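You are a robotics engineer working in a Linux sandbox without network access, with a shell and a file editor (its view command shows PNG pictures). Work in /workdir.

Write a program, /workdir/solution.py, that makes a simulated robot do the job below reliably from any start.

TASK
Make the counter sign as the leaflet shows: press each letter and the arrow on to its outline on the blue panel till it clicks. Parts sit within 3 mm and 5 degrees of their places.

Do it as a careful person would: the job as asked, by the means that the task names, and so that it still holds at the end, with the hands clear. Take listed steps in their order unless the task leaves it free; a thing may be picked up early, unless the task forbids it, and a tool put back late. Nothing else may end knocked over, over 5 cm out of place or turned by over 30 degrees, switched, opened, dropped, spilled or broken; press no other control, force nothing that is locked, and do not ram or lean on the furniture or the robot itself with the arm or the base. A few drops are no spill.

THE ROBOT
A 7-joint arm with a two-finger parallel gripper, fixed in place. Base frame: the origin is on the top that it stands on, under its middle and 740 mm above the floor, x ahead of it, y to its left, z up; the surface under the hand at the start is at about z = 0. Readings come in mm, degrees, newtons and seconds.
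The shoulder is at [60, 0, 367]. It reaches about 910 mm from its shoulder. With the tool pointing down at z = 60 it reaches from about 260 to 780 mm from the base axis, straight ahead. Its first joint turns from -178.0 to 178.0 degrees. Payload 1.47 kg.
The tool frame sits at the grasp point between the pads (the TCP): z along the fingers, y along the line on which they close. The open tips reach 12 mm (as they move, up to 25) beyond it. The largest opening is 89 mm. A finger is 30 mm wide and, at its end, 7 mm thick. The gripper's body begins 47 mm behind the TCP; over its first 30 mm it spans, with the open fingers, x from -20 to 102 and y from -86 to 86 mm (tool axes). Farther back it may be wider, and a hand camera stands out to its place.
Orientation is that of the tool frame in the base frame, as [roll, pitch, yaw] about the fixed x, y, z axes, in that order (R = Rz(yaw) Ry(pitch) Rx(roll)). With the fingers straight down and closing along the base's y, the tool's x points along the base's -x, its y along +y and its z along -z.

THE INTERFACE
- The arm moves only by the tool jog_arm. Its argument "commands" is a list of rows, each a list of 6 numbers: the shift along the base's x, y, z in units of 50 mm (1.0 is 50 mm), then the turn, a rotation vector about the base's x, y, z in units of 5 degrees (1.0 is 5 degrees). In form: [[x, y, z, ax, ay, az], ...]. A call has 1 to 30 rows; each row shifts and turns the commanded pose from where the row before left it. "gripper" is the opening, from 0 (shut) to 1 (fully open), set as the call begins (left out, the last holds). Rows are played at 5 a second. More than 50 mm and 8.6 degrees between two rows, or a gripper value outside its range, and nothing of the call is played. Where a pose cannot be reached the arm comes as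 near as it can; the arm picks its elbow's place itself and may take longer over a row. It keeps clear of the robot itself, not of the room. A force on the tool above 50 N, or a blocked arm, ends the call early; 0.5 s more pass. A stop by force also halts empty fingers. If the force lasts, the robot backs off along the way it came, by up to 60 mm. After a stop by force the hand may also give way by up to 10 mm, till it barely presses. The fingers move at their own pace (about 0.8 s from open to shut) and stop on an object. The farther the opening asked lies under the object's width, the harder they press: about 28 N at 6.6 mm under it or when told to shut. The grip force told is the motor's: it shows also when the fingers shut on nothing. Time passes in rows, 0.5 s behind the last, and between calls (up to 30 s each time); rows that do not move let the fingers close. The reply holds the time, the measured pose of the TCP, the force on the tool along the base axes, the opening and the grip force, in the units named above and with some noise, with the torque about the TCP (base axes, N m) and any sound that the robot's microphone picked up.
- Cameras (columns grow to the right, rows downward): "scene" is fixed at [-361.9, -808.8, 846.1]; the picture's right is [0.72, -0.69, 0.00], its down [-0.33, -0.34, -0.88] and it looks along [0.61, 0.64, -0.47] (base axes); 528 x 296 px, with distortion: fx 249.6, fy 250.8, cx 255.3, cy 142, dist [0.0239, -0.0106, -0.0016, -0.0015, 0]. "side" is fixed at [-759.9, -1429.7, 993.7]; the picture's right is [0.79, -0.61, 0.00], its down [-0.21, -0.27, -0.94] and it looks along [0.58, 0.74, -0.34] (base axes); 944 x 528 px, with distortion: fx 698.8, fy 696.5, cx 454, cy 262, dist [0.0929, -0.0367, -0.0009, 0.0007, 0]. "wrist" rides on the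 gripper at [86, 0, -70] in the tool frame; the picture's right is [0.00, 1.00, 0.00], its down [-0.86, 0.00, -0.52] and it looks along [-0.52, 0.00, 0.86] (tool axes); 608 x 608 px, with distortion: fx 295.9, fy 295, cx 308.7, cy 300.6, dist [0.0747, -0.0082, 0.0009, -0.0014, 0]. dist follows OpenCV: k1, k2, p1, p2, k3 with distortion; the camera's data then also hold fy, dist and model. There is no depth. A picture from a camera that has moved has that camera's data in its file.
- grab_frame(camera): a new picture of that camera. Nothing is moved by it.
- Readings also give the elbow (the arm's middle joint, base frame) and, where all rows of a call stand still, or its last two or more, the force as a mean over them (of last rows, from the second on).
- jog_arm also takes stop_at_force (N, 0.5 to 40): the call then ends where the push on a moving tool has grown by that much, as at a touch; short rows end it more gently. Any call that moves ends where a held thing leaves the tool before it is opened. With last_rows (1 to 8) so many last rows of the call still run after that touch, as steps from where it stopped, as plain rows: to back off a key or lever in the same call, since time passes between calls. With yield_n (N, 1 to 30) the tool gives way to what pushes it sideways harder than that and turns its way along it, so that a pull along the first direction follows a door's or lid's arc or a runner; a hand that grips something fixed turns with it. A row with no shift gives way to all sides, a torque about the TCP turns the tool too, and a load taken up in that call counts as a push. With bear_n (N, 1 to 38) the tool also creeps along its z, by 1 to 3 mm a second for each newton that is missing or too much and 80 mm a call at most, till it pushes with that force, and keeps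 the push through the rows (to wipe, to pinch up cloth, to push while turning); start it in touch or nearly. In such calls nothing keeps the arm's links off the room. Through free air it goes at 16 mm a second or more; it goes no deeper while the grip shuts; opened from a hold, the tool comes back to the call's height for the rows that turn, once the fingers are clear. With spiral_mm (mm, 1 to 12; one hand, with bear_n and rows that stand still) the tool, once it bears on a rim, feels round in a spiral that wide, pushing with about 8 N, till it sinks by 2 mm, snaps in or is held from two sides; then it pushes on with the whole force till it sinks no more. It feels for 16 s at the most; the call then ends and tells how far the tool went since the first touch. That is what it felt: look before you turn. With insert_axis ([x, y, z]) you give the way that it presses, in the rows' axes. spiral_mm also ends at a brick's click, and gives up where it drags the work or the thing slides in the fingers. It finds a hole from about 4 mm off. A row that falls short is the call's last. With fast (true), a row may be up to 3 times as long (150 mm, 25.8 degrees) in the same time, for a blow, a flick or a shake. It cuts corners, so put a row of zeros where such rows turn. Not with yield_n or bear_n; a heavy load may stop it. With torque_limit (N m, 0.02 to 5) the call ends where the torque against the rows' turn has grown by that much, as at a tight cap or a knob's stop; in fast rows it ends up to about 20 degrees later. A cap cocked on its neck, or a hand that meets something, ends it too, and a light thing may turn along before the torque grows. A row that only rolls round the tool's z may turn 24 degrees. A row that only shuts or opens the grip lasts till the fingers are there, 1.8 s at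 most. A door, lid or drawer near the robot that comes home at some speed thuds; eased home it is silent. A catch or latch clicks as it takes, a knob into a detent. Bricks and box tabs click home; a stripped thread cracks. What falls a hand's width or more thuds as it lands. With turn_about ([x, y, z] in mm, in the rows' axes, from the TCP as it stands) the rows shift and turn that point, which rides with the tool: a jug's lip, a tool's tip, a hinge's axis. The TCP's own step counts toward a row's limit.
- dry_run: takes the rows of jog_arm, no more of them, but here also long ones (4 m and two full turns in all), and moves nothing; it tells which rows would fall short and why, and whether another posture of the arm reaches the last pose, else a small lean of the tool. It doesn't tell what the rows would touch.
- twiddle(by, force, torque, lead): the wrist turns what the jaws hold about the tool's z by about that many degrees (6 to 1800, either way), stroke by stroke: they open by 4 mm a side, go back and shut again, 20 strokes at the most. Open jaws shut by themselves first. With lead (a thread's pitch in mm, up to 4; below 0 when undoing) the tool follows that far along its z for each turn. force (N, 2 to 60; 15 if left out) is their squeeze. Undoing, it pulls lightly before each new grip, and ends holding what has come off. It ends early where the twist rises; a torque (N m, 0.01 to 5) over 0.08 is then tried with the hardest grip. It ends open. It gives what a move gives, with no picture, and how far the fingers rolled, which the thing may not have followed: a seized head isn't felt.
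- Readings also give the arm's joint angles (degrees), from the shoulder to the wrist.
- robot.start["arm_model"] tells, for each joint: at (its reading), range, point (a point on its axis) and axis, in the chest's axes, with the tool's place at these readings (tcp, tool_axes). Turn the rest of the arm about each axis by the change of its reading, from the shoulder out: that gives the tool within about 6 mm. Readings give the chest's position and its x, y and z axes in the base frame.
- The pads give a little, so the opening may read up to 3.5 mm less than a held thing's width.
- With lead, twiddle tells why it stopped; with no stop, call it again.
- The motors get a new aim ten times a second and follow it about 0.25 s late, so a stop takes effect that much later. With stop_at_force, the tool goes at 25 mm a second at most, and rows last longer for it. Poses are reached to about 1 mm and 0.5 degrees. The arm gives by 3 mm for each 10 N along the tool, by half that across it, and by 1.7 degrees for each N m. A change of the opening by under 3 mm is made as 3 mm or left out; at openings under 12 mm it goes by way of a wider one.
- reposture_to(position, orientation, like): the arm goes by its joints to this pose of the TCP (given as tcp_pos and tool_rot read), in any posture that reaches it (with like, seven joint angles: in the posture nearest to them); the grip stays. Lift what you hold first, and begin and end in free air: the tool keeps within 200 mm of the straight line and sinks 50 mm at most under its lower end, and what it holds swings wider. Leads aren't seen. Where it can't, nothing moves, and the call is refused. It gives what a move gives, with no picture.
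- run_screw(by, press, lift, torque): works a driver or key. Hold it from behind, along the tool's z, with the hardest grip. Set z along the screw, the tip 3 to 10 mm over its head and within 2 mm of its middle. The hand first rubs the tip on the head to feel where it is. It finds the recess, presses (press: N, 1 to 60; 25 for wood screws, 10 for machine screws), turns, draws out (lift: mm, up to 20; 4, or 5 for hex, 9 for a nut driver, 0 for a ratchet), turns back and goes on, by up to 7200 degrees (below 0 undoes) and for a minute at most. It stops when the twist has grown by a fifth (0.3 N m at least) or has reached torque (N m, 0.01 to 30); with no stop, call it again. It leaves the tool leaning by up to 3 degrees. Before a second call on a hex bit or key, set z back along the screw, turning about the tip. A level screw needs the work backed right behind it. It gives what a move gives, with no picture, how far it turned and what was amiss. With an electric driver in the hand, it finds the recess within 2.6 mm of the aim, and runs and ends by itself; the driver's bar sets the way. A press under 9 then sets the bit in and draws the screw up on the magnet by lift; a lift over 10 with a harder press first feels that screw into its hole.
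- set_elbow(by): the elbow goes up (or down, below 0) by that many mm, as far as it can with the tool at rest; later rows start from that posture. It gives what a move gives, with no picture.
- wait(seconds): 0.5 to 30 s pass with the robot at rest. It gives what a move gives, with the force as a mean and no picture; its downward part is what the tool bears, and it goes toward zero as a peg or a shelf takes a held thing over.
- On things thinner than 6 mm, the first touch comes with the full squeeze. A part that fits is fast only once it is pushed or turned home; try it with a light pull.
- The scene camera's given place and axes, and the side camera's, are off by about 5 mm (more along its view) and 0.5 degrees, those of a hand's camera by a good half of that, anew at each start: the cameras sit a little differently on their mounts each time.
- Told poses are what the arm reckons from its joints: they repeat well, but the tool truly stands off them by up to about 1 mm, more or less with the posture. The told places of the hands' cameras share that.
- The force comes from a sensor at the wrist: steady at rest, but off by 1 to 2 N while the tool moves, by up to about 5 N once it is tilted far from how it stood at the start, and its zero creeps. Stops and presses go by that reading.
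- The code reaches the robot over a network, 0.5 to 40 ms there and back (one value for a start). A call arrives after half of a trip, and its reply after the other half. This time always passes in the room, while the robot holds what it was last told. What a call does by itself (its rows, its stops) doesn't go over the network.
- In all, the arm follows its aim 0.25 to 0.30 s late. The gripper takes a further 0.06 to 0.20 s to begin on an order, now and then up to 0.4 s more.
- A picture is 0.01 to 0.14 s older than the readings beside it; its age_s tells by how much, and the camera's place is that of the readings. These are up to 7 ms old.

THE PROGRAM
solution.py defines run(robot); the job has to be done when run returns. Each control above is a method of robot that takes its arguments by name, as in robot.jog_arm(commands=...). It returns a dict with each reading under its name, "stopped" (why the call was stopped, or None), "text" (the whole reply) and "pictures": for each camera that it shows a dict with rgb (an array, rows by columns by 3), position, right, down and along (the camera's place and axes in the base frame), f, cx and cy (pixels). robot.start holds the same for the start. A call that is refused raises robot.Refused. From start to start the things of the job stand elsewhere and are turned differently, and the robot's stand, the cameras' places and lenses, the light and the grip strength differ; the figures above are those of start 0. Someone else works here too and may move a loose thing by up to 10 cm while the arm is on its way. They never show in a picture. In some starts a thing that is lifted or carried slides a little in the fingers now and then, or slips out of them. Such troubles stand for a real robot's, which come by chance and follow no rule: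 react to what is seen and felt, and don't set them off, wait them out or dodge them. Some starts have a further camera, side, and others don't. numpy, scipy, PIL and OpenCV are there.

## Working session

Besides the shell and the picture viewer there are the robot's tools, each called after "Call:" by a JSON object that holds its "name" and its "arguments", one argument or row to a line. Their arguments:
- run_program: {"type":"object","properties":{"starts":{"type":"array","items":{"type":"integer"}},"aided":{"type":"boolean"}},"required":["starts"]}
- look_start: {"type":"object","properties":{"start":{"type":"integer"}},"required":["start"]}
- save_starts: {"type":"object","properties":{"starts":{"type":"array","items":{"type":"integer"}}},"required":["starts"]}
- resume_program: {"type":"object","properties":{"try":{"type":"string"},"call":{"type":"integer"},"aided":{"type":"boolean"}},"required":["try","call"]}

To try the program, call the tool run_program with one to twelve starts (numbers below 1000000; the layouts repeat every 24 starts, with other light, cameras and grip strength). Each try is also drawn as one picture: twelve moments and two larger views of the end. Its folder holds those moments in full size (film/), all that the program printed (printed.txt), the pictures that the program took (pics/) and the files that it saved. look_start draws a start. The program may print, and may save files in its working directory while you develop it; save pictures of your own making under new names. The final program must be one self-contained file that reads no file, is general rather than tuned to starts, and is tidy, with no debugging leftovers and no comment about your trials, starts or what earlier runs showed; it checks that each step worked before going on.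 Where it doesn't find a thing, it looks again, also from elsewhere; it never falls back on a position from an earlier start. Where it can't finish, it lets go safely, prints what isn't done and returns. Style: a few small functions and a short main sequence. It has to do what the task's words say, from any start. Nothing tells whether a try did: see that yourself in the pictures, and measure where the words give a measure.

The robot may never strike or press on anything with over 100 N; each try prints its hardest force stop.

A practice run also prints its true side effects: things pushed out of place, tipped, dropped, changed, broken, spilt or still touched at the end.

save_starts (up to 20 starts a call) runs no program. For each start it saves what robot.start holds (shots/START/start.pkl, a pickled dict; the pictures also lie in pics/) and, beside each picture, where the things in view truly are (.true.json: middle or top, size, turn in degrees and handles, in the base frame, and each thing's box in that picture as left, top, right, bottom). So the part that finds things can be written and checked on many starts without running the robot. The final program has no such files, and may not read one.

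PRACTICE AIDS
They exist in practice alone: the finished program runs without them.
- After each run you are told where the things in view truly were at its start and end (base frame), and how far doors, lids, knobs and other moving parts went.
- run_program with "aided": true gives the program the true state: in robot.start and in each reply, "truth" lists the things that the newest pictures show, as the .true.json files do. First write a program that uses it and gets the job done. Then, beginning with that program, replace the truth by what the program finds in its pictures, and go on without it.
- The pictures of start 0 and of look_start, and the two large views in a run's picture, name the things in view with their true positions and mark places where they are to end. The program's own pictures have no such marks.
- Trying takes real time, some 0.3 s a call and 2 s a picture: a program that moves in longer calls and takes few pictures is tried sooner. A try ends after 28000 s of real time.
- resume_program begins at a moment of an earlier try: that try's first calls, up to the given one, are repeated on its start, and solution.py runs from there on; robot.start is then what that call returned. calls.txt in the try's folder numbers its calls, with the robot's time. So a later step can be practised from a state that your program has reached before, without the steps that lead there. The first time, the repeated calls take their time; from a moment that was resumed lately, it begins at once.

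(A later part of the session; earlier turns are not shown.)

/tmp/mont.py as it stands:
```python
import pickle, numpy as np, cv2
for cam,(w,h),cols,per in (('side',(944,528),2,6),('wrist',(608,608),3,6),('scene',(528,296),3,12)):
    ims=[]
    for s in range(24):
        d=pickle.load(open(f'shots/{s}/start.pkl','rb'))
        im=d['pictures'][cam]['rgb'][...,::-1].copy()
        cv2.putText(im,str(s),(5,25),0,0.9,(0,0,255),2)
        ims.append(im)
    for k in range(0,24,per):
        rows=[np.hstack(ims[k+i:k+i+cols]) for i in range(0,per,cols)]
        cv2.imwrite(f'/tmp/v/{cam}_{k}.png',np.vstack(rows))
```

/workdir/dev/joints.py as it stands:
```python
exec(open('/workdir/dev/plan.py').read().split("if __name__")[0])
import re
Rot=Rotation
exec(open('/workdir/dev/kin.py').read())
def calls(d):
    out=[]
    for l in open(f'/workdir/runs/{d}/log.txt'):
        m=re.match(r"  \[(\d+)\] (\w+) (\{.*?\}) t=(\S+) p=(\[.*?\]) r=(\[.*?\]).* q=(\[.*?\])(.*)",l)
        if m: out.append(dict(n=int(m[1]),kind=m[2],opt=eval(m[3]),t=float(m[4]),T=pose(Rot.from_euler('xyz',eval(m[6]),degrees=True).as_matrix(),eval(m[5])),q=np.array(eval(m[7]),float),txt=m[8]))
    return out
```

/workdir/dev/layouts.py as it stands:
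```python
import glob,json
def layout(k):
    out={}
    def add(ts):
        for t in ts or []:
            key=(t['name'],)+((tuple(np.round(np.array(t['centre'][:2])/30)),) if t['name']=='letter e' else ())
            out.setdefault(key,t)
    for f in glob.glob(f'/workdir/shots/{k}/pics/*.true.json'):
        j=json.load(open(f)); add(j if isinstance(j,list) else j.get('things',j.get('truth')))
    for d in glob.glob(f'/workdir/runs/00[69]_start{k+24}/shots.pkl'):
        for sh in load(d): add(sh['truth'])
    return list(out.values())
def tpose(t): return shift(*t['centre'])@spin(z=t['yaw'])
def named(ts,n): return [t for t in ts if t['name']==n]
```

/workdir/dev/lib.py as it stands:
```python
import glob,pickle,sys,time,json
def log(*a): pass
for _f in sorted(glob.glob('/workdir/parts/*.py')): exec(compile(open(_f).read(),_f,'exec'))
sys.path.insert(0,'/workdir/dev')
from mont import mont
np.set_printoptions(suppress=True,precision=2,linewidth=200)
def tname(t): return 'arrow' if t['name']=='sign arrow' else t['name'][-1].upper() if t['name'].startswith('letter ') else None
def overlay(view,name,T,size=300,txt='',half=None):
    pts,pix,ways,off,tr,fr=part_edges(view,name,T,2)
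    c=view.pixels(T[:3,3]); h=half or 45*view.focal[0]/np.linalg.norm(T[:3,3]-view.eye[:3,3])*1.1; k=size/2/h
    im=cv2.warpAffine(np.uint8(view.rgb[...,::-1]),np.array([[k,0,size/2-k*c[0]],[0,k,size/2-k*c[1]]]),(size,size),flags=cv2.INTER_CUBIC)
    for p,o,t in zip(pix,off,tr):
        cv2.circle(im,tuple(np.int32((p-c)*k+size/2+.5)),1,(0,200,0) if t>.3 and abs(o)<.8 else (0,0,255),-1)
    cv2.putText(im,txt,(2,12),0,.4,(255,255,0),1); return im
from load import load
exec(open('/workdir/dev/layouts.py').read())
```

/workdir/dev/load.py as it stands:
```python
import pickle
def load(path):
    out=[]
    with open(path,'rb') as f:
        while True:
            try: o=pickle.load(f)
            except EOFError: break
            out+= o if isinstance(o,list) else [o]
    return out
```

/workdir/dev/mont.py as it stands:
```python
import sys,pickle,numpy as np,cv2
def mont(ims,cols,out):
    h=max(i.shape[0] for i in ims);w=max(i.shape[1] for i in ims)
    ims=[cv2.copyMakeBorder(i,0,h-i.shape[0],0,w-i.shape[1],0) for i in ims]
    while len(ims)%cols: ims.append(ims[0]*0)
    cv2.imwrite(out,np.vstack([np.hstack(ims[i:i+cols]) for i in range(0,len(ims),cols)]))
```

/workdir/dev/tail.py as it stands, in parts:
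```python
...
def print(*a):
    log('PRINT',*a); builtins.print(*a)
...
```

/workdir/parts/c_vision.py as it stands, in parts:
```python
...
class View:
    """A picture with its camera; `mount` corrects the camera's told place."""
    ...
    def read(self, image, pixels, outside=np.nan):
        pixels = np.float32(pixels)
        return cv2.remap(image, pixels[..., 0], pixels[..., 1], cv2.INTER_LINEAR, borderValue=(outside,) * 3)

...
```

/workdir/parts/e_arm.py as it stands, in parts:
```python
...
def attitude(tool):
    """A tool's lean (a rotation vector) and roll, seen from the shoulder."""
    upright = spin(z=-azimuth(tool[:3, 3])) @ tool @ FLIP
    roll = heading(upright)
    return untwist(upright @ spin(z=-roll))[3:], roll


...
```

```bash
cd /workdir; cat dev/kin.py; cat dev/plan.py | head -60; sed -n 540,590p runs/012_start57/log.txt | cut -c1-260
```

```text
from scipy.optimize import least_squares
PT=np.array([[60,0,367],[60,0,367],[60,0,660],[112.5,0,660],[35,0,1002.5],[35,0,1002.5],[-41,0,1099.5]],float)
AX=np.array([[0,0,1],[0,1,0],[0,0,1],[0,1,0],[0,0,1],[0,1,0],[0,0,1]],float)
TCP0=np.array([-41,0,1249.3]); R0=np.diag([-1.,-1,1])
LO=np.array([-175,-116,-175,-3,-175,-95,-175.]); HI=np.array([175,118,175,181,175,178,175.])
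def fk(q):
    R=np.eye(3); t=np.zeros(3); pts=[]
    for p,a,x in zip(PT,AX,np.radians(q)):
        pts.append(R@p+t); r=Rot.from_rotvec(a*x).as_matrix()
        t=t+R@(p-r@p); R=R@r
    return R@TCP0+t,R@R0,np.array(pts)
def ik(p,R,q0=None):
    az=np.degrees(np.arctan2(p[1],p[0]-60)); yaw=np.degrees(np.arctan2(R[1,0],R[0,0]))
    q0=np.array([az,20,0,110,0,50,np.clip((az-yaw+180)%360-180,-170,170)]) if q0 is None else np.array(q0,float)
    def f(q):
        pp,RR,_=fk(q); return np.r_[pp-p,200*Rot.from_matrix(RR@R.T).as_rotvec(),0.002*(q-q0)*[1,1,10,1,1,1,1]]
    s=least_squares(f,q0,bounds=(LO,HI)); return s.x,np.linalg.norm(s.fun[:6])
def repost(a,p,R,q0=None):
    q,e=ik(np.array(p,float),R,q0)
    try:
        a.take(a.robot.reposture_to(position=list(map(float,p)),orientation=list(Rot.from_matrix(R).as_euler('xyz',degrees=True)),like=list(q)))
        print('repost',p,q,round(e,2),'->',a.say())
    except a.robot.Refused as ex: print('refused',p,q,e,ex)
exec(open('/workdir/dev/lib.py').read())
class FakeArm:
    def __init__(s): s.tool=tool_pose([400,0,200]); s.hold=None; s.width=OPEN; s.focus=SHOULDER
    shape=Arm.shape
def world(k):
    L=layout(k); b=Bench(FakeArm()); p=named(L,'blue sign panel')[0]; b.panel=levelled(tpose(p),PANEL_TOP)
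    lf=named(L,'counter sign leaflet')[0]; b.leaflet=levelled(tpose(lf),0)
    if carry(inverse(b.leaflet),b.panel[:3,3])[1]>0: b.leaflet=b.leaflet@spin(z=180)
    boards=[t for t in L if 'board' in t['name'] and 'letter' in t['name']]
    for t in L:
        n=tname(t)
        if n and n in SHAPES:
            T=tpose(t)
            if t['centre'][2]<16.6 and boards:
                B=min(boards,key=lambda q:np.linalg.norm(np.subtract(q['centre'],t['centre']))); loc=carry(inverse(tpose(B)),t['centre'])
                ax=np.argmax(np.abs(loc[:2])); d=tpose(B)[:3,ax]*np.sign(loc[ax]); T=shift(*t['centre'])@spin(*np.cross([0,0,1],d)*18)@spin(z=t['yaw'])
            b.loose.append(Part(n,T,1,True))
    b.bare=np.ones(CHART_POINTS.shape[:2])
    for B in boards: b.bare[box_distance(carry(inverse(tpose(B)),CHART_POINTS.reshape(-1,3)),(-100,-100,-50),(100,100,50)).reshape(b.bare.shape)<0]=0
    return b
if __name__=='__main__':
  for k in map(int,sys.argv[1:]):
    b=world(k); out=[]
    for st,(n,_,_) in enumerate(STEPS):
        b.done=st; part=b.candidates(n)[0]
        try:
            p=choose_pinch(b,part,[]); g=part.place@p.tool; take=b.effort(g,p.width+GAPE,part); s=b.effort(b.seat()@p.tool,p.width+SET_GAPE,part)
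            b.arm.hold=p.tool; b.arm.width=p.width; ok=s==np.inf or route(shift(z=CARRY-lowest(g,b.arm.shape()))@g,shift(z=HIGH_HOVER)@b.seat()@p.tool,b.arm.shape(),b.leaflet,30) is not None
            t=min(c+effort(tl,0,[],b.panel,b.leaflet) for tl,c in pokes(carry(b.seat(),[0,0,8])))
            out.append(f"{n[0]}{'~' if tilt(part.place)>5 else ''}:{slant(p.tool):.0f} {take:.0f}/{s:.0f}/{t:.0f}{'' if ok else ' NOROUTE'}")
            b.arm.hold=None; b.arm.tool=b.seat()@p.tool if s<np.inf else g
        except Trouble as e: out.append(f"{n}: NONE{part.place[:3,3]}")
        b.loose.remove(part); b.arm.focus=part.place[:3,3]
    print(k,' | '.join(out),flush=True)
  [346] jog_ {'commands': 7} t=647.7 p=[597.2, 145.0, 111.2] r=[-179.7, 0.1, 15.3] F=[-0.2, 0.2, 0.4] M=[-0.03, -0.01, 0.01] w=0.0/22.8 q=[33, 36, -19, 107, 18, 40, -13] 
  [347] jog_ {'commands': 6} t=649.5 p=[602.3, 153.0, 84.5] r=[179.8, 0.0, -26.6] F=[0.1, 0.0, 0.4] M=[-0.01, 0.02, 0.01] w=0.0/22.8 q=[40, 43, -27, 104, 28, 40, 24] 
  [348] set_ {'by': 250} t=650.5 p=[602.1, 153.8, 85.0] r=[179.8, 0.0, -26.4] F=[0.0, 0.3, 0.3] M=[-0.04, 0.01, 0.0] w=0.0/22.5 q=[34, 41, -19, 105, 20, 38, 29] out of reach, approached as far as the arm can: row 1
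  [349] jog_ {'commands': 8, 'stop_at_force': 4} t=652.7 p=[602.9, 153.0, 54.6] r=[179.8, 0.0, -26.9] F=[0.0, 0.4, 0.2] M=[-0.05, 0.01, 0.01] w=0.0/22.7 q=[32, 45, -18, 104, 21, 35, 29] 
  [350] jog_ {'commands': 11, 'stop_at_force': 4} t=655.5 p=[580.3, 117.2, 54.7] r=[-179.9, 0.0, -26.7] F=[0.1, 0.5, 0.1] M=[-0.07, 0.03, 0.0] w=0.0/22.5 q=[30, 40, -17, 112, 22, 31, 24] 
  [351] jog_ {'commands': 2} t=656.6 p=[579.8, 116.9, 85.0] r=[180.0, 0.0, -26.7] F=[0.1, 0.2, 0.3] M=[-0.02, 0.03, 0.01] w=0.0/22.6 q=[31, 36, -19, 113, 20, 34, 26] 
PRINT H: it stood on its edge
  [352] jog_ {'commands': 1} t=657.4 p=[581.0, 116.7, 86.1] r=[180.0, 0.0, -26.7] F=[-0.1, 0.2, 0.3] M=[-0.02, 0.0, 0.01] w=0.0/23.2 q=[31, 36, -19, 113, 20, 34, 26] 
  [353] jog_ {'commands': 1, 'gripper': 1.0} t=659.2 p=[580.4, 116.8, 86.6] r=[-179.9, 0.0, -26.7] F=[0.1, 0.3, 0.3] M=[-0.04, 0.03, 0.0] w=88.8/0.1 q=[31, 36, -19, 113, 20, 34, 26] mean force: [0.04, 0.2, 0.34]
  [354] jog_ {'commands': 8} t=661.6 p=[586.1, 129.8, 172.3] r=[-179.9, 0.2, -86.2] F=[0.1, 0.2, 0.2] M=[-0.03, 0.02, 0.0] w=88.8/0.1 q=[45, 30, -35, 110, 23, 47, 84] 
  [355] set_ {'by': 250} t=662.6 p=[586.0, 129.7, 172.0] r=[180.0, 0.0, -86.2] F=[0.2, 0.2, 0.2] M=[-0.03, 0.04, 0.01] w=88.8/0.0 q=[38, 28, -27, 110, 17, 46, 88] out of reach, approached as far as the arm can: row 1
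  [356] grab
  scan E [426.99  86.9   17.19  -0.01   0.3   60.4 ] 0 0.89 True 1
  [357] jog_ {'commands': 1, 'gripper': 0.0} t=665.2 p=[586.0, 129.7, 171.9] r=[180.0, 0.0, -86.2] F=[0.1, 0.3, 0.2] M=[-0.04, 0.02, 0.02] w=0.0/22.8 q=[38, 28, -27, 110, 17, 46, 88] mean force: [0.12, 0.34, 0.22]
  [358] jog_ {'commands': 8} t=667.4 p=[602.5, 154.3, 84.6] r=[179.9, 0.0, -26.7] F=[-0.1, 0.2, 0.2] M=[-0.02, 0.0, 0.02] w=0.0/22.7 q=[26, 39, -11, 105, 11, 37, 35] 
  [359] jog_ {'commands': 8, 'stop_at_force': 4} t=669.5 p=[601.4, 152.5, 54.3] r=[179.9, 0.0, -26.9] F=[-0.1, 0.5, 0.2] M=[-0.07, 0.0, 0.02] w=0.0/22.7 q=[25, 43, -10, 105, 12, 33, 34] 
  [360] jog_ {'commands': 11, 'stop_at_force': 4} t=672.3 p=[581.8, 117.2, 56.7] r=[-179.8, 0.0, -26.6] F=[0.0, 0.2, 0.0] M=[-0.04, 0.02, 0.01] w=0.0/23.2 q=[22, 39, -10, 112, 13, 30, 30] 
  [361] jog_ {'commands': 2} t=673.3 p=[581.3, 117.3, 86.1] r=[-179.8, -0.1, -26.1] F=[0.0, 0.1, 0.1] M=[-0.02, 0.02, 0.01] w=0.0/22.5 q=[23, 35, -11, 113, 12, 33, 31] 
PRINT H: it stood on its edge
  [362] jog_ {'commands': 1} t=674.1 p=[581.8, 117.1, 86.2] r=[-179.7, -0.1, -26.1] F=[0.3, 0.3, 0.3] M=[-0.05, 0.05, 0.01] w=0.0/22.7 q=[23, 35, -11, 113, 12, 33, 31] 
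  [363] jog_ {'commands': 1, 'gripper': 1.0} t=676.0 p=[581.6, 117.1, 87.3] r=[-179.7, -0.1, -26.1] F=[0.2, 0.2, 0.3] M=[-0.04, 0.04, 0.01] w=88.8/0.0 q=[23, 35, -11, 113, 12, 33, 31] mean force: [0.19, 0.23, 0.29]
  [364] jog_ {'commands': 4} t=677.4 p=[518.9, 112.7, 156.8] r=[-160.2, -15.6, -39.4] F=[0.7, 0.7, -0.2] M=[-0.09, 0.06, -0.05] w=88.8/0.0 q=[19, 12, -1, 148, 24, -5, 31] 
  [365] grab
  scan Y [ 560.97  -13.98   16.72    0.02    0.02 -103.37] 0 0 False 0
  [366] jog_ {'commands': 1, 'gripper': 0.0} t=681.7 p=[519.4, 112.7, 156.4] r=[-160.3, -15.5, -39.3] F=[0.3, 0.4, 0.1] M=[-0.04, 0.02, -0.03] w=0.0/22.8 q=[19, 12, 0, 148, 24, -4, 31] mean force: [0.31, 0.36, -0.03]
  [367] jog_ {'commands': 4} t=683.2 p=[601.7, 154.1, 85.3] r=[179.9, -0.2, -26.8] F=[0.1, 1.0, 0.5] M=[-0.13, 0.02, 0.01] w=0.0/22.9 q=[27, 39, -12, 105, 13, 37, 34] 
  [368] jog_ {'commands': 8, 'stop_at_force': 4} t=685.4 p=[602.2, 153.0, 54.3] r=[179.9, 0.2, -26.3] F=[0.1, 0.3, 0.4] M=[-0.05, 0.03, 0.02] w=0.0/22.2 q=[26, 43, -11, 104, 14, 34, 33] 
  [369] jog_ {'commands': 11, 'stop_at_force': 4} t=688.2 p=[580.7, 116.3, 55.5] r=[-179.9, -0.3, -26.8] F=[0.1, 0.2, 0.3] M=[-0.03, 0.03, 0.01] w=0.0/23.2 q=[24, 39, -11, 112, 14, 30, 30] 
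  [370] jog_ {'commands': 2} t=689.1 p=[580.3, 116.2, 85.3] r=[-180.0, -0.3, -26.8] F=[0.1, 0.2, 0.4] M=[-0.04, 0.03, 0.0] w=0.0/23.0 q=[25, 35, -12, 113, 13, 33, 31] 
PRINT H: it stood on its edge
  [371] jog_ {'commands': 1} t=689.9 p=[581.1, 117.4, 87.6] r=[-180.0, -0.3, -26.8] F=[0.2, 0.1, 0.3] M=[-0.01, 0.04, 0.01] w=0.0/22.5 q=[25, 35, -12, 113, 13, 33, 31] 
  [372] jog_ {'commands': 1, 'gripper': 1.0} t=691.6 p=[581.1, 117.3, 87.4] r=[-180.0, -0.3, -26.8] F=[0.2, 0.0, 0.3] M=[-0.01, 0.04, 0.01] w=88.8/0.0 q=[25, 35, -12, 113, 13, 33, 31] mean force: [0.13, 0.09, 0.28]
  [373] jog_ {'commands': 6} t=693.4 p=[582.3, 123.9, 172.5] r=[-180.0, 0.0, 13.5] F=[0.0, 0.1, 0.0] M=[-0.02, 0.02, 0.02] w=88.8/0.1 q=[19, 24, -6, 112, 4, 44, -3] 
  [374] grab
  scan E [426.37  86.97  16.52  -0.11   1.14  60.63] 1 0.83 False 1
  [375] jog_ {'commands': 1, 'gripper': 0.0} t=696.4 p=[582.6, 123.8, 172.4] r=[-180.0, 0.0, 13.3] F=[0.3, 0.2, 0.3] M=[-0.01, 0.05, 0.0] w=0.0/18.1 q=[19, 24, -6, 112, 4, 44, -2] mean force: [0.2, 0.15, 0.33]
  [376] jog_ {'commands': 6} t=698.2 p=[602.1, 153.7, 85.0] r=[-180.0, 0.3, -26.7] F=[-0.1, 0.4, 0.4] M=[-0.05, 0.01, 0.02] w=0.0/17.2 q=[26, 39, -11, 105, 12, 37, 35] 
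  [377] jog_ {'commands': 8, 'stop_at_force': 4} t=700.4 p=[600.9, 153.6, 54.6] r=[-179.9, -0.2, -26.6] F=[0.3, 0.2, 0.5] M=[-0.04, 0.05, 0.01] w=0.0/17.8 q=[26, 43, -10, 105, 13, 33, 34] 
  [378] jog_ {'commands': 11, 'stop_at_force': 4} t=703.2 p=[581.0, 116.2, 54.6] r=[-179.9, -0.2, -26.6] F=[0.2, 0.3, 0.4] M=[-0.05, 0.05, 0.01] w=0.0/18.0 q=[23, 39, -10, 112, 13, 29, 30] 
  [379] jog_ {'commands': 2} t=704.1 p=[581.3, 116.9, 85.2] r=[-179.9, -0.2, -26.6] F=[0.1, 0.1, 0.3] M=[-0.03, 0.03, 0.01] w=0.0/18.0 q=[24, 35, -11, 113, 12, 33, 31] 
PRINT H: it stood on its edge
  [380] jog_ {'commands': 1} t=704.9 p=[581.3, 116.6, 86.1] r=[-179.9, -0.2, -26.6] F=[0.2, 0.2, 0.2] M=[-0.03, 0.06, 0.02] w=0.0/17.5 q=[24, 35, -11, 113, 12, 33, 31] 
  [381] jog_ {'commands': 1, 'gripper': 1.0} t=706.6 p=[581.8, 116.6, 86.6] r=[-179.9, 0.1, -26.6] F=[0.0, 0.2, 0.5] M=[-0.03, 0.01, 0.01] w=88.8/0.0 q=[24, 35, -11, 113, 12, 34, 31] mean force: [0.0, 0.23, 0.41]
  [382] jog_ {'commands': 8} t=708.8 p=[585.7, 122.7, 129.9] r=[-179.8, 0.1, -81.6] F=[0.0, 0.5, 0.4] M=[-0.07, 0.02, 0.01] w=88.8/0.1 q=[35, 32, -24, 112, 19, 40, 82] 
  [383] jog_ {'commands': 8} t=711.0 p=[589.1, 127.6, 173.0] r=[179.6, -0.2, -136.4] F=[0.0, 0.3, -0.1] M=[-0.04, 0.01, 0.01] w=88.8/0.1 q=[46, 31, -36, 109, 24, 48, 134] 
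  [384] set_ {'by': 250} t=712.0 p=[589.3, 127.6, 172.5] r=[179.5, -0.2, -136.2] F=[0.2, 0.4, 0.4] M=[-0.06, 0.06, 0.02] w=88.8/0.1 q=[39, 29, -28, 109, 18, 47, 137] out of reach, approached as far as the arm can: row 1
  [385] grab
  scan P [590.52 126.69  16.33  -2.7  -20.91  60.8 ] 20 0.46 False 1
  scan Y [552.61 -19.08  16.53   0.01   0.    23.93] 0 0 False 0
  scan H [ 575.9    99.59    9.76   -0.05   -0.19 -116.87] 0 0.71 True 0
pinch 180 0.0 52.00000000000001 0.0037585979824439246 (array([-0.17, -0.02,  0.  ]), np.float64(52.20136365737418))
```

```bash
cd /workdir; sed -n 1058,1112p runs/012_start57/log.txt | cut -c1-420; python3 -c "
import pickle
s=pickle.load(open('shots/0/start.pkl','rb'))
print(s['arm_model']); print([k for k in s])"
```

```text
pinch 36 62.0 64.40472329461123 2.2143943901130605 (array([-61.17, -10.33,  -0.  ]), np.float64(-80.28754032475378))
  [723] jog_ {'commands': 7} t=1272.2 p=[585.5, 133.4, 124.9] r=[164.5, -30.0, -36.6] F=[0.8, 0.4, 0.6] M=[-0.06, 0.08, -0.01] w=88.8/0.1 q=[29, 63, 4, 64, 138, -64, -86] 
  [724] set_ {'by': 250} t=1273.1 p=[584.9, 133.9, 124.0] r=[164.4, -30.0, -36.5] F=[0.1, -0.1, 0.0] M=[-0.01, -0.01, 0.06] w=88.8/0.1 q=[29, 63, 4, 64, 138, -65, -86] out of reach, approached as far as the arm can: row 1
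  [725] jog_ {'commands': 6} t=1275.1 p=[583.2, 137.8, 81.6] r=[179.2, -61.9, -64.8] F=[0.4, -0.3, -0.1] M=[-0.02, -0.03, 0.09] w=88.8/0.1 q=[40, 97, -10, 27, 131, -84, -57] 
  [726] set_ {'by': 250} t=1276.2 p=[583.5, 137.2, 82.3] r=[179.2, -61.9, -64.8] F=[0.0, -0.4, -0.2] M=[-0.04, -0.06, 0.13] w=88.8/0.0 q=[38, 94, 1, 32, 120, -84, -52] out of reach, approached as far as the arm can: row 1
  [727] jog_ {'commands': 1, 'gripper': 0.88} t=1278.2 p=[583.5, 137.2, 82.3] r=[179.2, -61.9, -64.7] F=[0.1, -0.2, -0.3] M=[-0.05, -0.07, 0.11] w=78.0/0.0 q=[38, 94, 0, 32, 120, -84, -52] mean force: [-0.03, -0.39, -0.46]
  [728] grab
hover E [588.35 128.63   7.64 173.59 -46.19   0.27] 180 0.8086458841899523 2.259541022542423 0.4223789652375219
pinch 36 62.0 64.40472329461123 2.3414257990081824 (array([-61.57, -10.14,   0.  ]), np.float64(-80.53434085130239))
  [729] dry would fall short: row 1 (row 1: the arm is stretched; short by 48.0 mm and 0.0 degrees; another posture of the arm reaches the last pose)
PRINT E: it is out of reach
  [730] jog_ {'commands': 1} t=1279.7 p=[583.4, 137.4, 83.4] r=[179.2, -61.9, -64.8] F=[0.0, -0.4, -0.5] M=[-0.05, -0.08, 0.13] w=78.0/0.0 q=[38, 93, 0, 33, 120, -84, -52] 
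  [731] jog_ {'commands': 1, 'gripper': 1.0} t=1280.8 p=[583.3, 137.3, 83.2] r=[179.2, -61.9, -64.8] F=[0.0, -0.4, -0.4] M=[-0.04, -0.07, 0.13] w=88.8/0.1 q=[38, 93, 0, 33, 120, -84, -52] mean force: [0.01, -0.43, -0.41]
  [732] jog_ {'commands': 8} t=1283.1 p=[587.1, 131.9, 172.7] r=[-179.8, 0.1, -61.3] F=[0.2, 0.0, 0.0] M=[-0.03, 0.04, 0.01] w=88.8/0.0 q=[-1, 61, 37, 59, 146, -70, -87] 
  [733] set_ {'by': 250} t=1284.2 p=[587.2, 131.2, 173.0] r=[-179.8, 0.0, -61.4] F=[0.2, 0.1, 0.1] M=[-0.05, 0.03, 0.01] w=88.8/0.0 q=[3, 58, 26, 58, 157, -68, -92] out of reach, approached as far as the arm can: row 1
  [734] grab
  scan E [ 588.52  128.97    7.85 -173.77   46.23    0.15] 180 0.79 True 1
  scan Y [707.12 278.64  17.13  -0.01   0.    15.76] 0 0.13 False 0
pinch 36 62.0 64.40472329461123 2.268233478846829 (array([-60.96, -10.13,   0.  ]), np.float64(-80.62211050037831))
  [735] jog_ {'commands': 8} t=1291.5 p=[582.8, 137.8, 80.0] r=[180.0, -62.0, -65.7] F=[0.0, -0.3, 0.0] M=[-0.01, -0.05, 0.12] w=88.8/0.1 q=[39, 98, -2, 23, 123, -86, -56] 
  [736] set_ {'by': 250} t=1292.5 p=[582.9, 137.8, 80.2] r=[-179.9, -62.0, -65.7] F=[-0.2, -0.2, -0.4] M=[-0.05, -0.09, 0.14] w=88.8/0.0 q=[39, 96, -3, 29, 124, -84, -54] out of reach, approached as far as the arm can: row 1
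  [737] jog_ {'commands': 1, 'gripper': 0.88} t=1293.7 p=[582.9, 137.8, 80.2] r=[-179.9, -61.9, -65.7] F=[-0.2, -0.2, -0.5] M=[-0.06, -0.08, 0.13] w=78.7/0.0 q=[39, 96, -3, 29, 124, -84, -54] mean force: [-0.19, -0.26, -0.43]
  [738] grab
hover E [588.41 128.69   7.53 173.52 -46.2    0.33] 180 0.8137629811046175 0.44034400012111335 0.6953249330498187
pinch 36 62.0 64.40472329461123 2.3768509531077284 (array([-61.64, -10.13,  -0.  ]), np.float64(-80.5452522909746))
  [739] dry would fall short: row 1 (row 1: the arm is stretched; short by 47.0 mm and 0.0 degrees; another posture of the arm reaches the last pose)
PRINT E: it is out of reach
  [740] jog_ {'commands': 1} t=1295.2 p=[583.2, 138.0, 82.5] r=[-179.9, -62.0, -65.8] F=[0.0, -0.2, -0.5] M=[-0.07, -0.07, 0.12] w=78.7/0.1 q=[39, 94, -3, 31, 124, -84, -53] 
  [741] jog_ {'commands': 1, 'gripper': 1.0} t=1296.5 p=[583.1, 137.9, 82.3] r=[-180.0, -62.0, -65.7] F=[0.1, -0.2, -0.4] M=[-0.06, -0.08, 0.11] w=88.8/0.0 q=[39, 94, -3, 31, 124, -84, -53] mean force: [0.01, -0.24, -0.4]
  [742] jog_ {'commands': 9} t=1298.9 p=[584.2, 133.5, 114.7] r=[145.4, -21.0, -3.2] F=[0.2, -0.3, 0.0] M=[0.01, -0.01, 0.05] w=88.8/0.1 q=[28, 67, 10, 64, 127, -69, -108] 
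  [743] set_ {'by': 250} t=1299.8 p=[584.4, 133.4, 114.9] r=[145.4, -21.1, -3.4] F=[0.1, -0.2, 0.2] M=[0.01, -0.01, 0.07] w=88.8/0.0 q=[28, 67, 10, 63, 127, -70, -108] out of reach, approached as far as the arm can: row 1
  [744] jog_ {'commands': 8} t=1301.9 p=[586.7, 129.2, 143.6] r=[161.3, 5.5, 38.6] F=[-0.1, 0.1, 0.3] M=[0.0, -0.01, 0.04] w=88.8/0.0 q=[10, 60, 29, 66, 131, -68, -170] 
  [745] set_ {'by': 250} t=1302.8 p=[586.8, 129.0, 143.6] r=[161.2, 5.5, 38.4] F=[0.2, 0.1, 0.3] M=[-0.02, 0.03, 0.01] w=88.8/0.1 q=[10, 60, 29, 66, 131, -68, -170] out of reach, approached as far as the arm can: row 1
  [746] jog_ {'commands': 8} t=1304.0 p=[586.9, 127.2, 151.1] r=[167.4, 7.1, 52.5] F=[0.0, 0.1, 0.1] M=[-0.01, 0.02, 0.03] w=88.8/0.0 q=[-10, 79, 76, 69, 93, -90, -175] out of reach, approached as far as the arm can: row 3 (row 3: joint 7 at its end (1 is at the shoulder); short by 3.0 mm and 5.0 degrees)
  [747] set_ {'by': 250} t=1304.9 p=[587.4, 127.1, 151.3] r=[167.4, 7.1, 52.4] F=[0.1, 0.1, 0.1] M=[-0.03, 0.01, 0.02] w=88.8/0.0 q=[-10, 79, 76, 69, 93, -90, -175] out of reach, approached as far as the arm can: row 1
  [748] jog_ {'commands': 7} t=1305.7 p=[585.4, 128.2, 151.9] r=[167.5, 7.0, 52.9] F=[0.1, 0.1, 0.2] M=[-0.03, 0.02, 0.02] w=88.8/0.0 q=[-11, 84, 84, 70, 86, -95, -175] out of reach, approached as far as the arm can: row 1 (row 1: joint 6, 7 at its end (1 is at the shoulder); short by 3.0 mm and 5.0 degrees)
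PRINT E: a pose is out of reach
  [749] jog_ {'commands': 1} t=1306.4 p=[585.5, 127.8, 151.8] r=[167.4, 7.1, 52.9] F=[0.2, -0.1, 0.1] M=[-0.02, 0.03, 0.02] w=88.8/0.1 q=[-11, 84, 84, 70, 86, -95, -175] mean force: [0.14, -0.02, 0.14]
  [750] jog_ {'commands': 6} t=1307.3 p=[585.6, 127.7, 151.7] r=[167.4, 7.0, 52.9] F=[0.0, -0.1, 0.2] M=[0.01, 0.0, 0.03] w=88.8/0.1 q=[-11, 81, 80, 70, 90, -92, -175] out of reach, approached as far as the arm can: row 1 (row 1: joint 7 at its end (1 is at the shoulder); short by 3.0 mm and 6.0 degrees)
  [751] set_ {'by': 250} t=1308.2 p=[585.6, 127.7, 151.7] r=[167.4, 7.0, 52.9] F=[0.2, -0.1, 0.2] M=[0.0, 0.03, 0.03] w=88.8/0.2 q=[-11, 81, 80, 70, 90, -92, -175] out of reach, approached as far as the arm can: row 1
  [752] jog_ {'commands': 7} t=1309.0 p=[585.2, 126.8, 152.3] r=[167.7, 6.6, 52.9] F=[0.0, -0.1, 0.2] M=[-0.01, 0.0, 0.03] w=88.8/0.0 q=[-11, 79, 78, 71, 92, -90, -175] out of reach, approached as far as the arm can: row 1 (row 1: joint 7 at its end (1 is at the shoulder); short by 3.0 mm and 5.0 degrees)
PRINT E: a pose is out of reach
  [753] jog_ {'commands': 1} t=1309.8 p=[585.4, 126.7, 152.7] r=[167.7, 6.6, 52.9] F=[0.1, -0.2, 0.1] M=[0.0, 0.01, 0.03] w=88.8/0.1 q=[-11, 79, 78, 71, 92, -90, -175] mean force: [0.05, -0.05, 0.25]
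  [754] jog_ {'commands': 6} t=1310.6 p=[585.3, 126.8, 152.6] r=[167.7, 6.6, 52.9] F=[0.0, -0.1, 0.2] M=[-0.02, -0.01, 0.03] w=88.8/0.1 q=[-11, 79, 78, 71, 92, -90, -175] out of reach, approached as far as the arm can: row 1 (row 1: joint 7 at its end (1 is at the shoulder); short by 3.0 mm and 6.0 degrees)
  [755] set_ {'by': 250} t=1311.5 p=[585.3, 126.8, 152.7] r=[167.7, 6.6, 52.9] F=[0.2, 0.0, 0.2] M=[-0.02, 0.02, 0.02] w=88.8/0.1 q=[-11, 79, 78, 71, 92, -90, -175] out of reach, approached as far as the arm can: row 1
  [756] jog_ {'commands': 7} t=1312.3 p=[584.1, 126.3, 152.5] r=[167.7, 6.6, 53.7] F=[0.0, -0.1, 0.2] M=[0.0, -0.01, 0.03] w=88.8/0.0 q=[-12, 84, 85, 72, 85, -95, -175] out of reach, approached as far as the arm can: row 1 (row 1: joint 6, 7 at its end (1 is at the shoulder); short by 3.0 mm and 5.0 degrees)
PRINT E: a pose is out of reach
  [757] jog_ {'commands': 1} t=1313.1 p=[584.1, 126.3, 152.5] r=[167.7, 6.6, 53.7] F=[0.1, 0.0, 0.4] M=[-0.01, 0.01, 0.03] w=88.8/0.0 q=[-12, 84, 85, 72, 85, -95, -175] mean force: [0.02, -0.1, 0.22]
  [758] jog_ {'commands': 6} t=1314.1 p=[583.7, 126.3, 152.6] r=[167.9, 6.7, 54.1] F=[0.0, 0.0, 0.2] M=[-0.02, -0.02, 0.02] w=88.8/0.1 q=[-12, 81, 80, 72, 90, -91, -176] out of reach, approached as far as the arm can: row 1 (row 1: joint 7 at its end (1 is at the shoulder); short by 3.0 mm and 6.0 degrees)
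  [759] set_ {'by': 250} t=1315.0 p=[583.5, 126.3, 152.5] r=[167.9, 6.7, 54.2] F=[0.0, -0.1, 0.3] M=[0.0, -0.01, 0.02] w=88.8/0.0 q=[-12, 80, 78, 72, 92, -90, -176] out of reach, approached as far as the arm can: row 1
  [760] jog_ {'commands': 7} t=1315.8 p=[584.1, 125.2, 153.7] r=[168.0, 6.7, 54.1] F=[0.1, 0.1, 0.2] M=[-0.02, 0.02, 0.03] w=88.8/0.0 q=[-12, 80, 78, 72, 92, -90, -176] out of reach, approached as far as the arm can: row 1 (row 1: joint 7 at its end (1 is at the shoulder); short by 3.0 mm and 5.0 degrees)
PRINT E: a pose is out of reach
pinch 0 61.999999999999986 52.0 0.6373441557046507 (array([-43.57, -44.55,  -0.  ]), np.float64(-43.947970086155806))
  [761] jog_ {'commands': 7} t=1317.9 p=[581.8, 129.7, 114.7] r=[150.3, -26.6, 16.5] F=[0.2, 0.0, -0.3] M=[-0.04, -0.04, 0.02] w=88.8/0.0 q=[-7, 66, 55, 103, 75, -77, -91] 
  [762] set_ {'by': 250} t=1319.3 p=[581.6, 129.8, 115.1] r=[150.3, -26.6, 16.7] F=[0.2, 0.0, -0.1] M=[-0.02, -0.01, 0.02] w=88.8/0.0 q=[17, 49, 23, 104, 95, -52, -88] out of reach, approached as far as the arm can: row 1
{'at': [-63.3, -9.04, 3.76, 128.47, 0.59, 60.57, 119.99], 'range': [[-175.0, 175.0], [-116.0, 118.0], [-175.0, 175.0], [-3.0, 181.0], [-175.0, 175.0], [-95.0, 178.0], [-175.0, 175.0]], 'point': [[60.0, 0.0, 0.0], [60.0, 0.0, 0.0], [39.3, 41.1, 289.4], [65.6, -3.6, 297.6], [235.0, -294.2, 196.7], [235.0, -294.2, 196.7], [273.0, -359.9, 99.7]], 'axis': [[0.0, 0.0, 1.0], [0.8934, 0.4493, 0.0], [-0.0706, 0.1404, 0.9876], [0.8624, 0.5061, -0.0103], [0.4364, -0.7536, -0.4916], [0.865, 0.5018, -0.0013], [-0.0012, -0.0004, -1.0]], 'slides': [False, False, False, False, False, False, False], 'tcp': [272.8, -360.0, -50.1], 'tool_axes': [[-1.0, -0.0021, 0.0012], [-0.0021, 1.0, -0.0004], [-0.0012, -0.0004, -1.0]]}
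['stopped', 'text', 't', 'tcp_pos', 'tool_rot', 'force', 'moment', 'gripper_width', 'gripper_force', 'joint angles', 'elbow', 'chest position', 'chest axes', 'pictures', 'arm_model']
```

```bash
cd /workdir; cat > /tmp/q.py <<'E'
exec(open('/workdir/dev/joints.py').read())
import glob,os
for d in sorted(os.listdir('runs')):
    if d[:3] in('010','011','012'):
        C=calls(d); q=np.array([c['q'] for c in C]); lean=np.array([attitude(c['T'])[0] for c in C]); n=np.linalg.norm(lean,axis=1)
        up=n<8
        print(d,len(C),'max|q3|',abs(q[:,2]).max(),'max|q5|',abs(q[:,4]).max(),'upright: q3',abs(q[up,2]).max(),'q5',abs(q[up,4]).max(),'q6min',q[up,5].min(),'q2min',q[:,1].min(),'q7',abs(q[:,6]).max(),'lean max',n.max().round(),'side',abs(lean[:,0]).max().round(),'set_elbow',sum(c['kind']=='set_' for c in C))
E
python3 /tmp/q.py; grep -h "slipped\|left the tool" runs/01[01]*/log.txt | cut -c1-220 | head -30
```

```text
010_start24 222 max|q3| 64.0 max|q5| 98.0 upright: q3 64.0 q5 54.0 q6min -8.0 q2min -73.0 q7 147.0 lean max 24.0 side 12.0 set_elbow 6
010_start25 243 max|q3| 50.0 max|q5| 68.0 upright: q3 50.0 q5 68.0 q6min -1.0 q2min -36.0 q7 141.0 lean max 24.0 side 11.0 set_elbow 3
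011_start49 224 max|q3| 50.0 max|q5| 97.0 upright: q3 50.0 q5 46.0 q6min -4.0 q2min -36.0 q7 149.0 lean max 25.0 side 12.0 set_elbow 5
011_start50 254 max|q3| 60.0 max|q5| 57.0 upright: q3 60.0 q5 57.0 q6min -4.0 q2min -26.0 q7 175.0 lean max 32.0 side 31.0 set_elbow 4
011_start51 208 max|q3| 28.0 max|q5| 30.0 upright: q3 28.0 q5 30.0 q6min -3.0 q2min -28.0 q7 140.0 lean max 24.0 side 2.0 set_elbow 1
011_start52 301 max|q3| 83.0 max|q5| 90.0 upright: q3 83.0 q5 90.0 q6min -11.0 q2min -39.0 q7 158.0 lean max 24.0 side 22.0 set_elbow 4
011_start53 308 max|q3| 33.0 max|q5| 34.0 upright: q3 33.0 q5 34.0 q6min -4.0 q2min -64.0 q7 152.0 lean max 24.0 side 3.0 set_elbow 3
011_start54 383 max|q3| 84.0 max|q5| 75.0 upright: q3 63.0 q5 68.0 q6min -11.0 q2min -53.0 q7 156.0 lean max 24.0 side 16.0 set_elbow 11
012_start55 699 max|q3| 174.0 max|q5| 166.0 upright: q3 167.0 q5 166.0 q6min -82.0 q2min -108.0 q7 176.0 lean max 63.0 side 62.0 set_elbow 76
012_start57 652 max|q3| 85.0 max|q5| 157.0 upright: q3 69.0 q5 157.0 q6min -71.0 q2min -54.0 q7 176.0 lean max 63.0 side 61.0 set_elbow 64
  [232] jog_ {'commands': 9} t=325.6 p=[215.6, -352.3, 85.3] r=[180.0, 0.3, 7.2] F=[0.0, 0.3, 0.1] M=[-0.04, -0.02, 0.0] w=33.1/2.3 q=[-82, 17, 14, 146, -14, 18, -63] stopped in row 9: the held thing left the tool; the c
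PRINT E: the part slipped out of the fingers
  [101] jog_ {'commands': 4} t=165.6 p=[236.7, 38.0, 89.8] r=[-179.7, 12.8, -32.6] F=[0.0, -0.2, 0.0] M=[0.05, -0.01, 0.01] w=47.6/1.0 q=[-22, -11, 36, 176, 38, 26, 10] stopped in row 4: the held thing left the tool; the
PRINT Y: the part slipped out of the fingers
  [132] jog_ {'commands': 15, 'stop_at_force': 4} t=196.7 p=[503.8, 125.5, 48.7] r=[179.6, -0.1, -30.3] F=[0.3, -0.1, -0.2] M=[0.01, 0.04, -0.01] w=0.0/20.2 q=[35, 33, -17, 128, 24, 22, 29] stopped in row 9: the held thi
PRINT Y: the part slipped out of the fingers
  [289] jog_ {'commands': 8} t=415.9 p=[392.3, -90.0, 83.8] r=[180.0, 0.2, -18.6] F=[-0.1, 0.2, -0.3] M=[-0.05, -0.01, 0.0] w=0.0/12.4 q=[-16, 12, 1, 154, -1, 14, 4] stopped in row 8: the held thing left the tool; the co
PRINT R: the part slipped out of the fingers
  [31] jog_ {'commands': 8} t=78.1 p=[418.4, 142.7, 84.2] r=[179.5, -0.5, 31.3] F=[0.3, 0.0, 0.3] M=[0.0, 0.06, 0.01] w=0.0/2.4 q=[57, 19, -30, 145, 29, 19, -30] stopped in row 6: the held thing left the tool; the comman
PRINT P: the part slipped out of the fingers
  [281] jog_ {'commands': 8} t=416.8 p=[316.9, -71.5, 83.1] r=[-179.9, 0.2, -92.3] F=[0.3, -0.1, 0.1] M=[0.01, 0.06, 0.02] w=38.5/1.3 q=[-3, 2, -11, 169, 4, 8, 74] stops so far: 3, the hardest at 50 N | stopped in row 8:
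PRINT E: the part slipped out of the fingers
```

```bash
cd /workdir; cat dev/shots.py | head -30; cat > /tmp/h.py <<'E'
exec(open('/workdir/dev/lib.py').read())
import pickle
f=open('runs/012_start57/shots.pkl','rb'); out=[]
while True:
    try: s=pickle.load(f)
    except EOFError: break
    if s['n'] in (356,374):
        v=View(s['pic']); im=s['pic']['rgb'].copy(); m=v.hand>0; im2=im.copy(); im2[m]=(255,0,0)
        out.append(np.hstack([im,im2])); print([ (t['name'],t['centre']) for t in s['truth'] if 'H' in t['name']])
cv2.imwrite('/tmp/m.png',cv2.resize(np.vstack(out),None,fx=.6,fy=.6)[...,::-1])
E
python3 /tmp/h.py
```

```text
import sys; sys.path.insert(0,'/workdir/dev')
from load import load; from mont import mont
import cv2,numpy as np
d=sys.argv[1]; size=int(sys.argv[2]); ns=[int(a) for a in sys.argv[3:]]
ims=[]
for sh in load(f'/workdir/runs/{d}/shots.pkl'):
    if ns and sh['n'] not in ns: continue
    im=cv2.resize(np.uint8(sh['pic']['rgb'])[...,::-1],(size,size),interpolation=cv2.INTER_AREA); cv2.putText(im,str(sh['n']),(4,18),0,.6,(0,255,255),2); ims.append(im)
mont(ims,min(len(ims),max(1,1600//size)),'/tmp/m.png')
[]
[]
```

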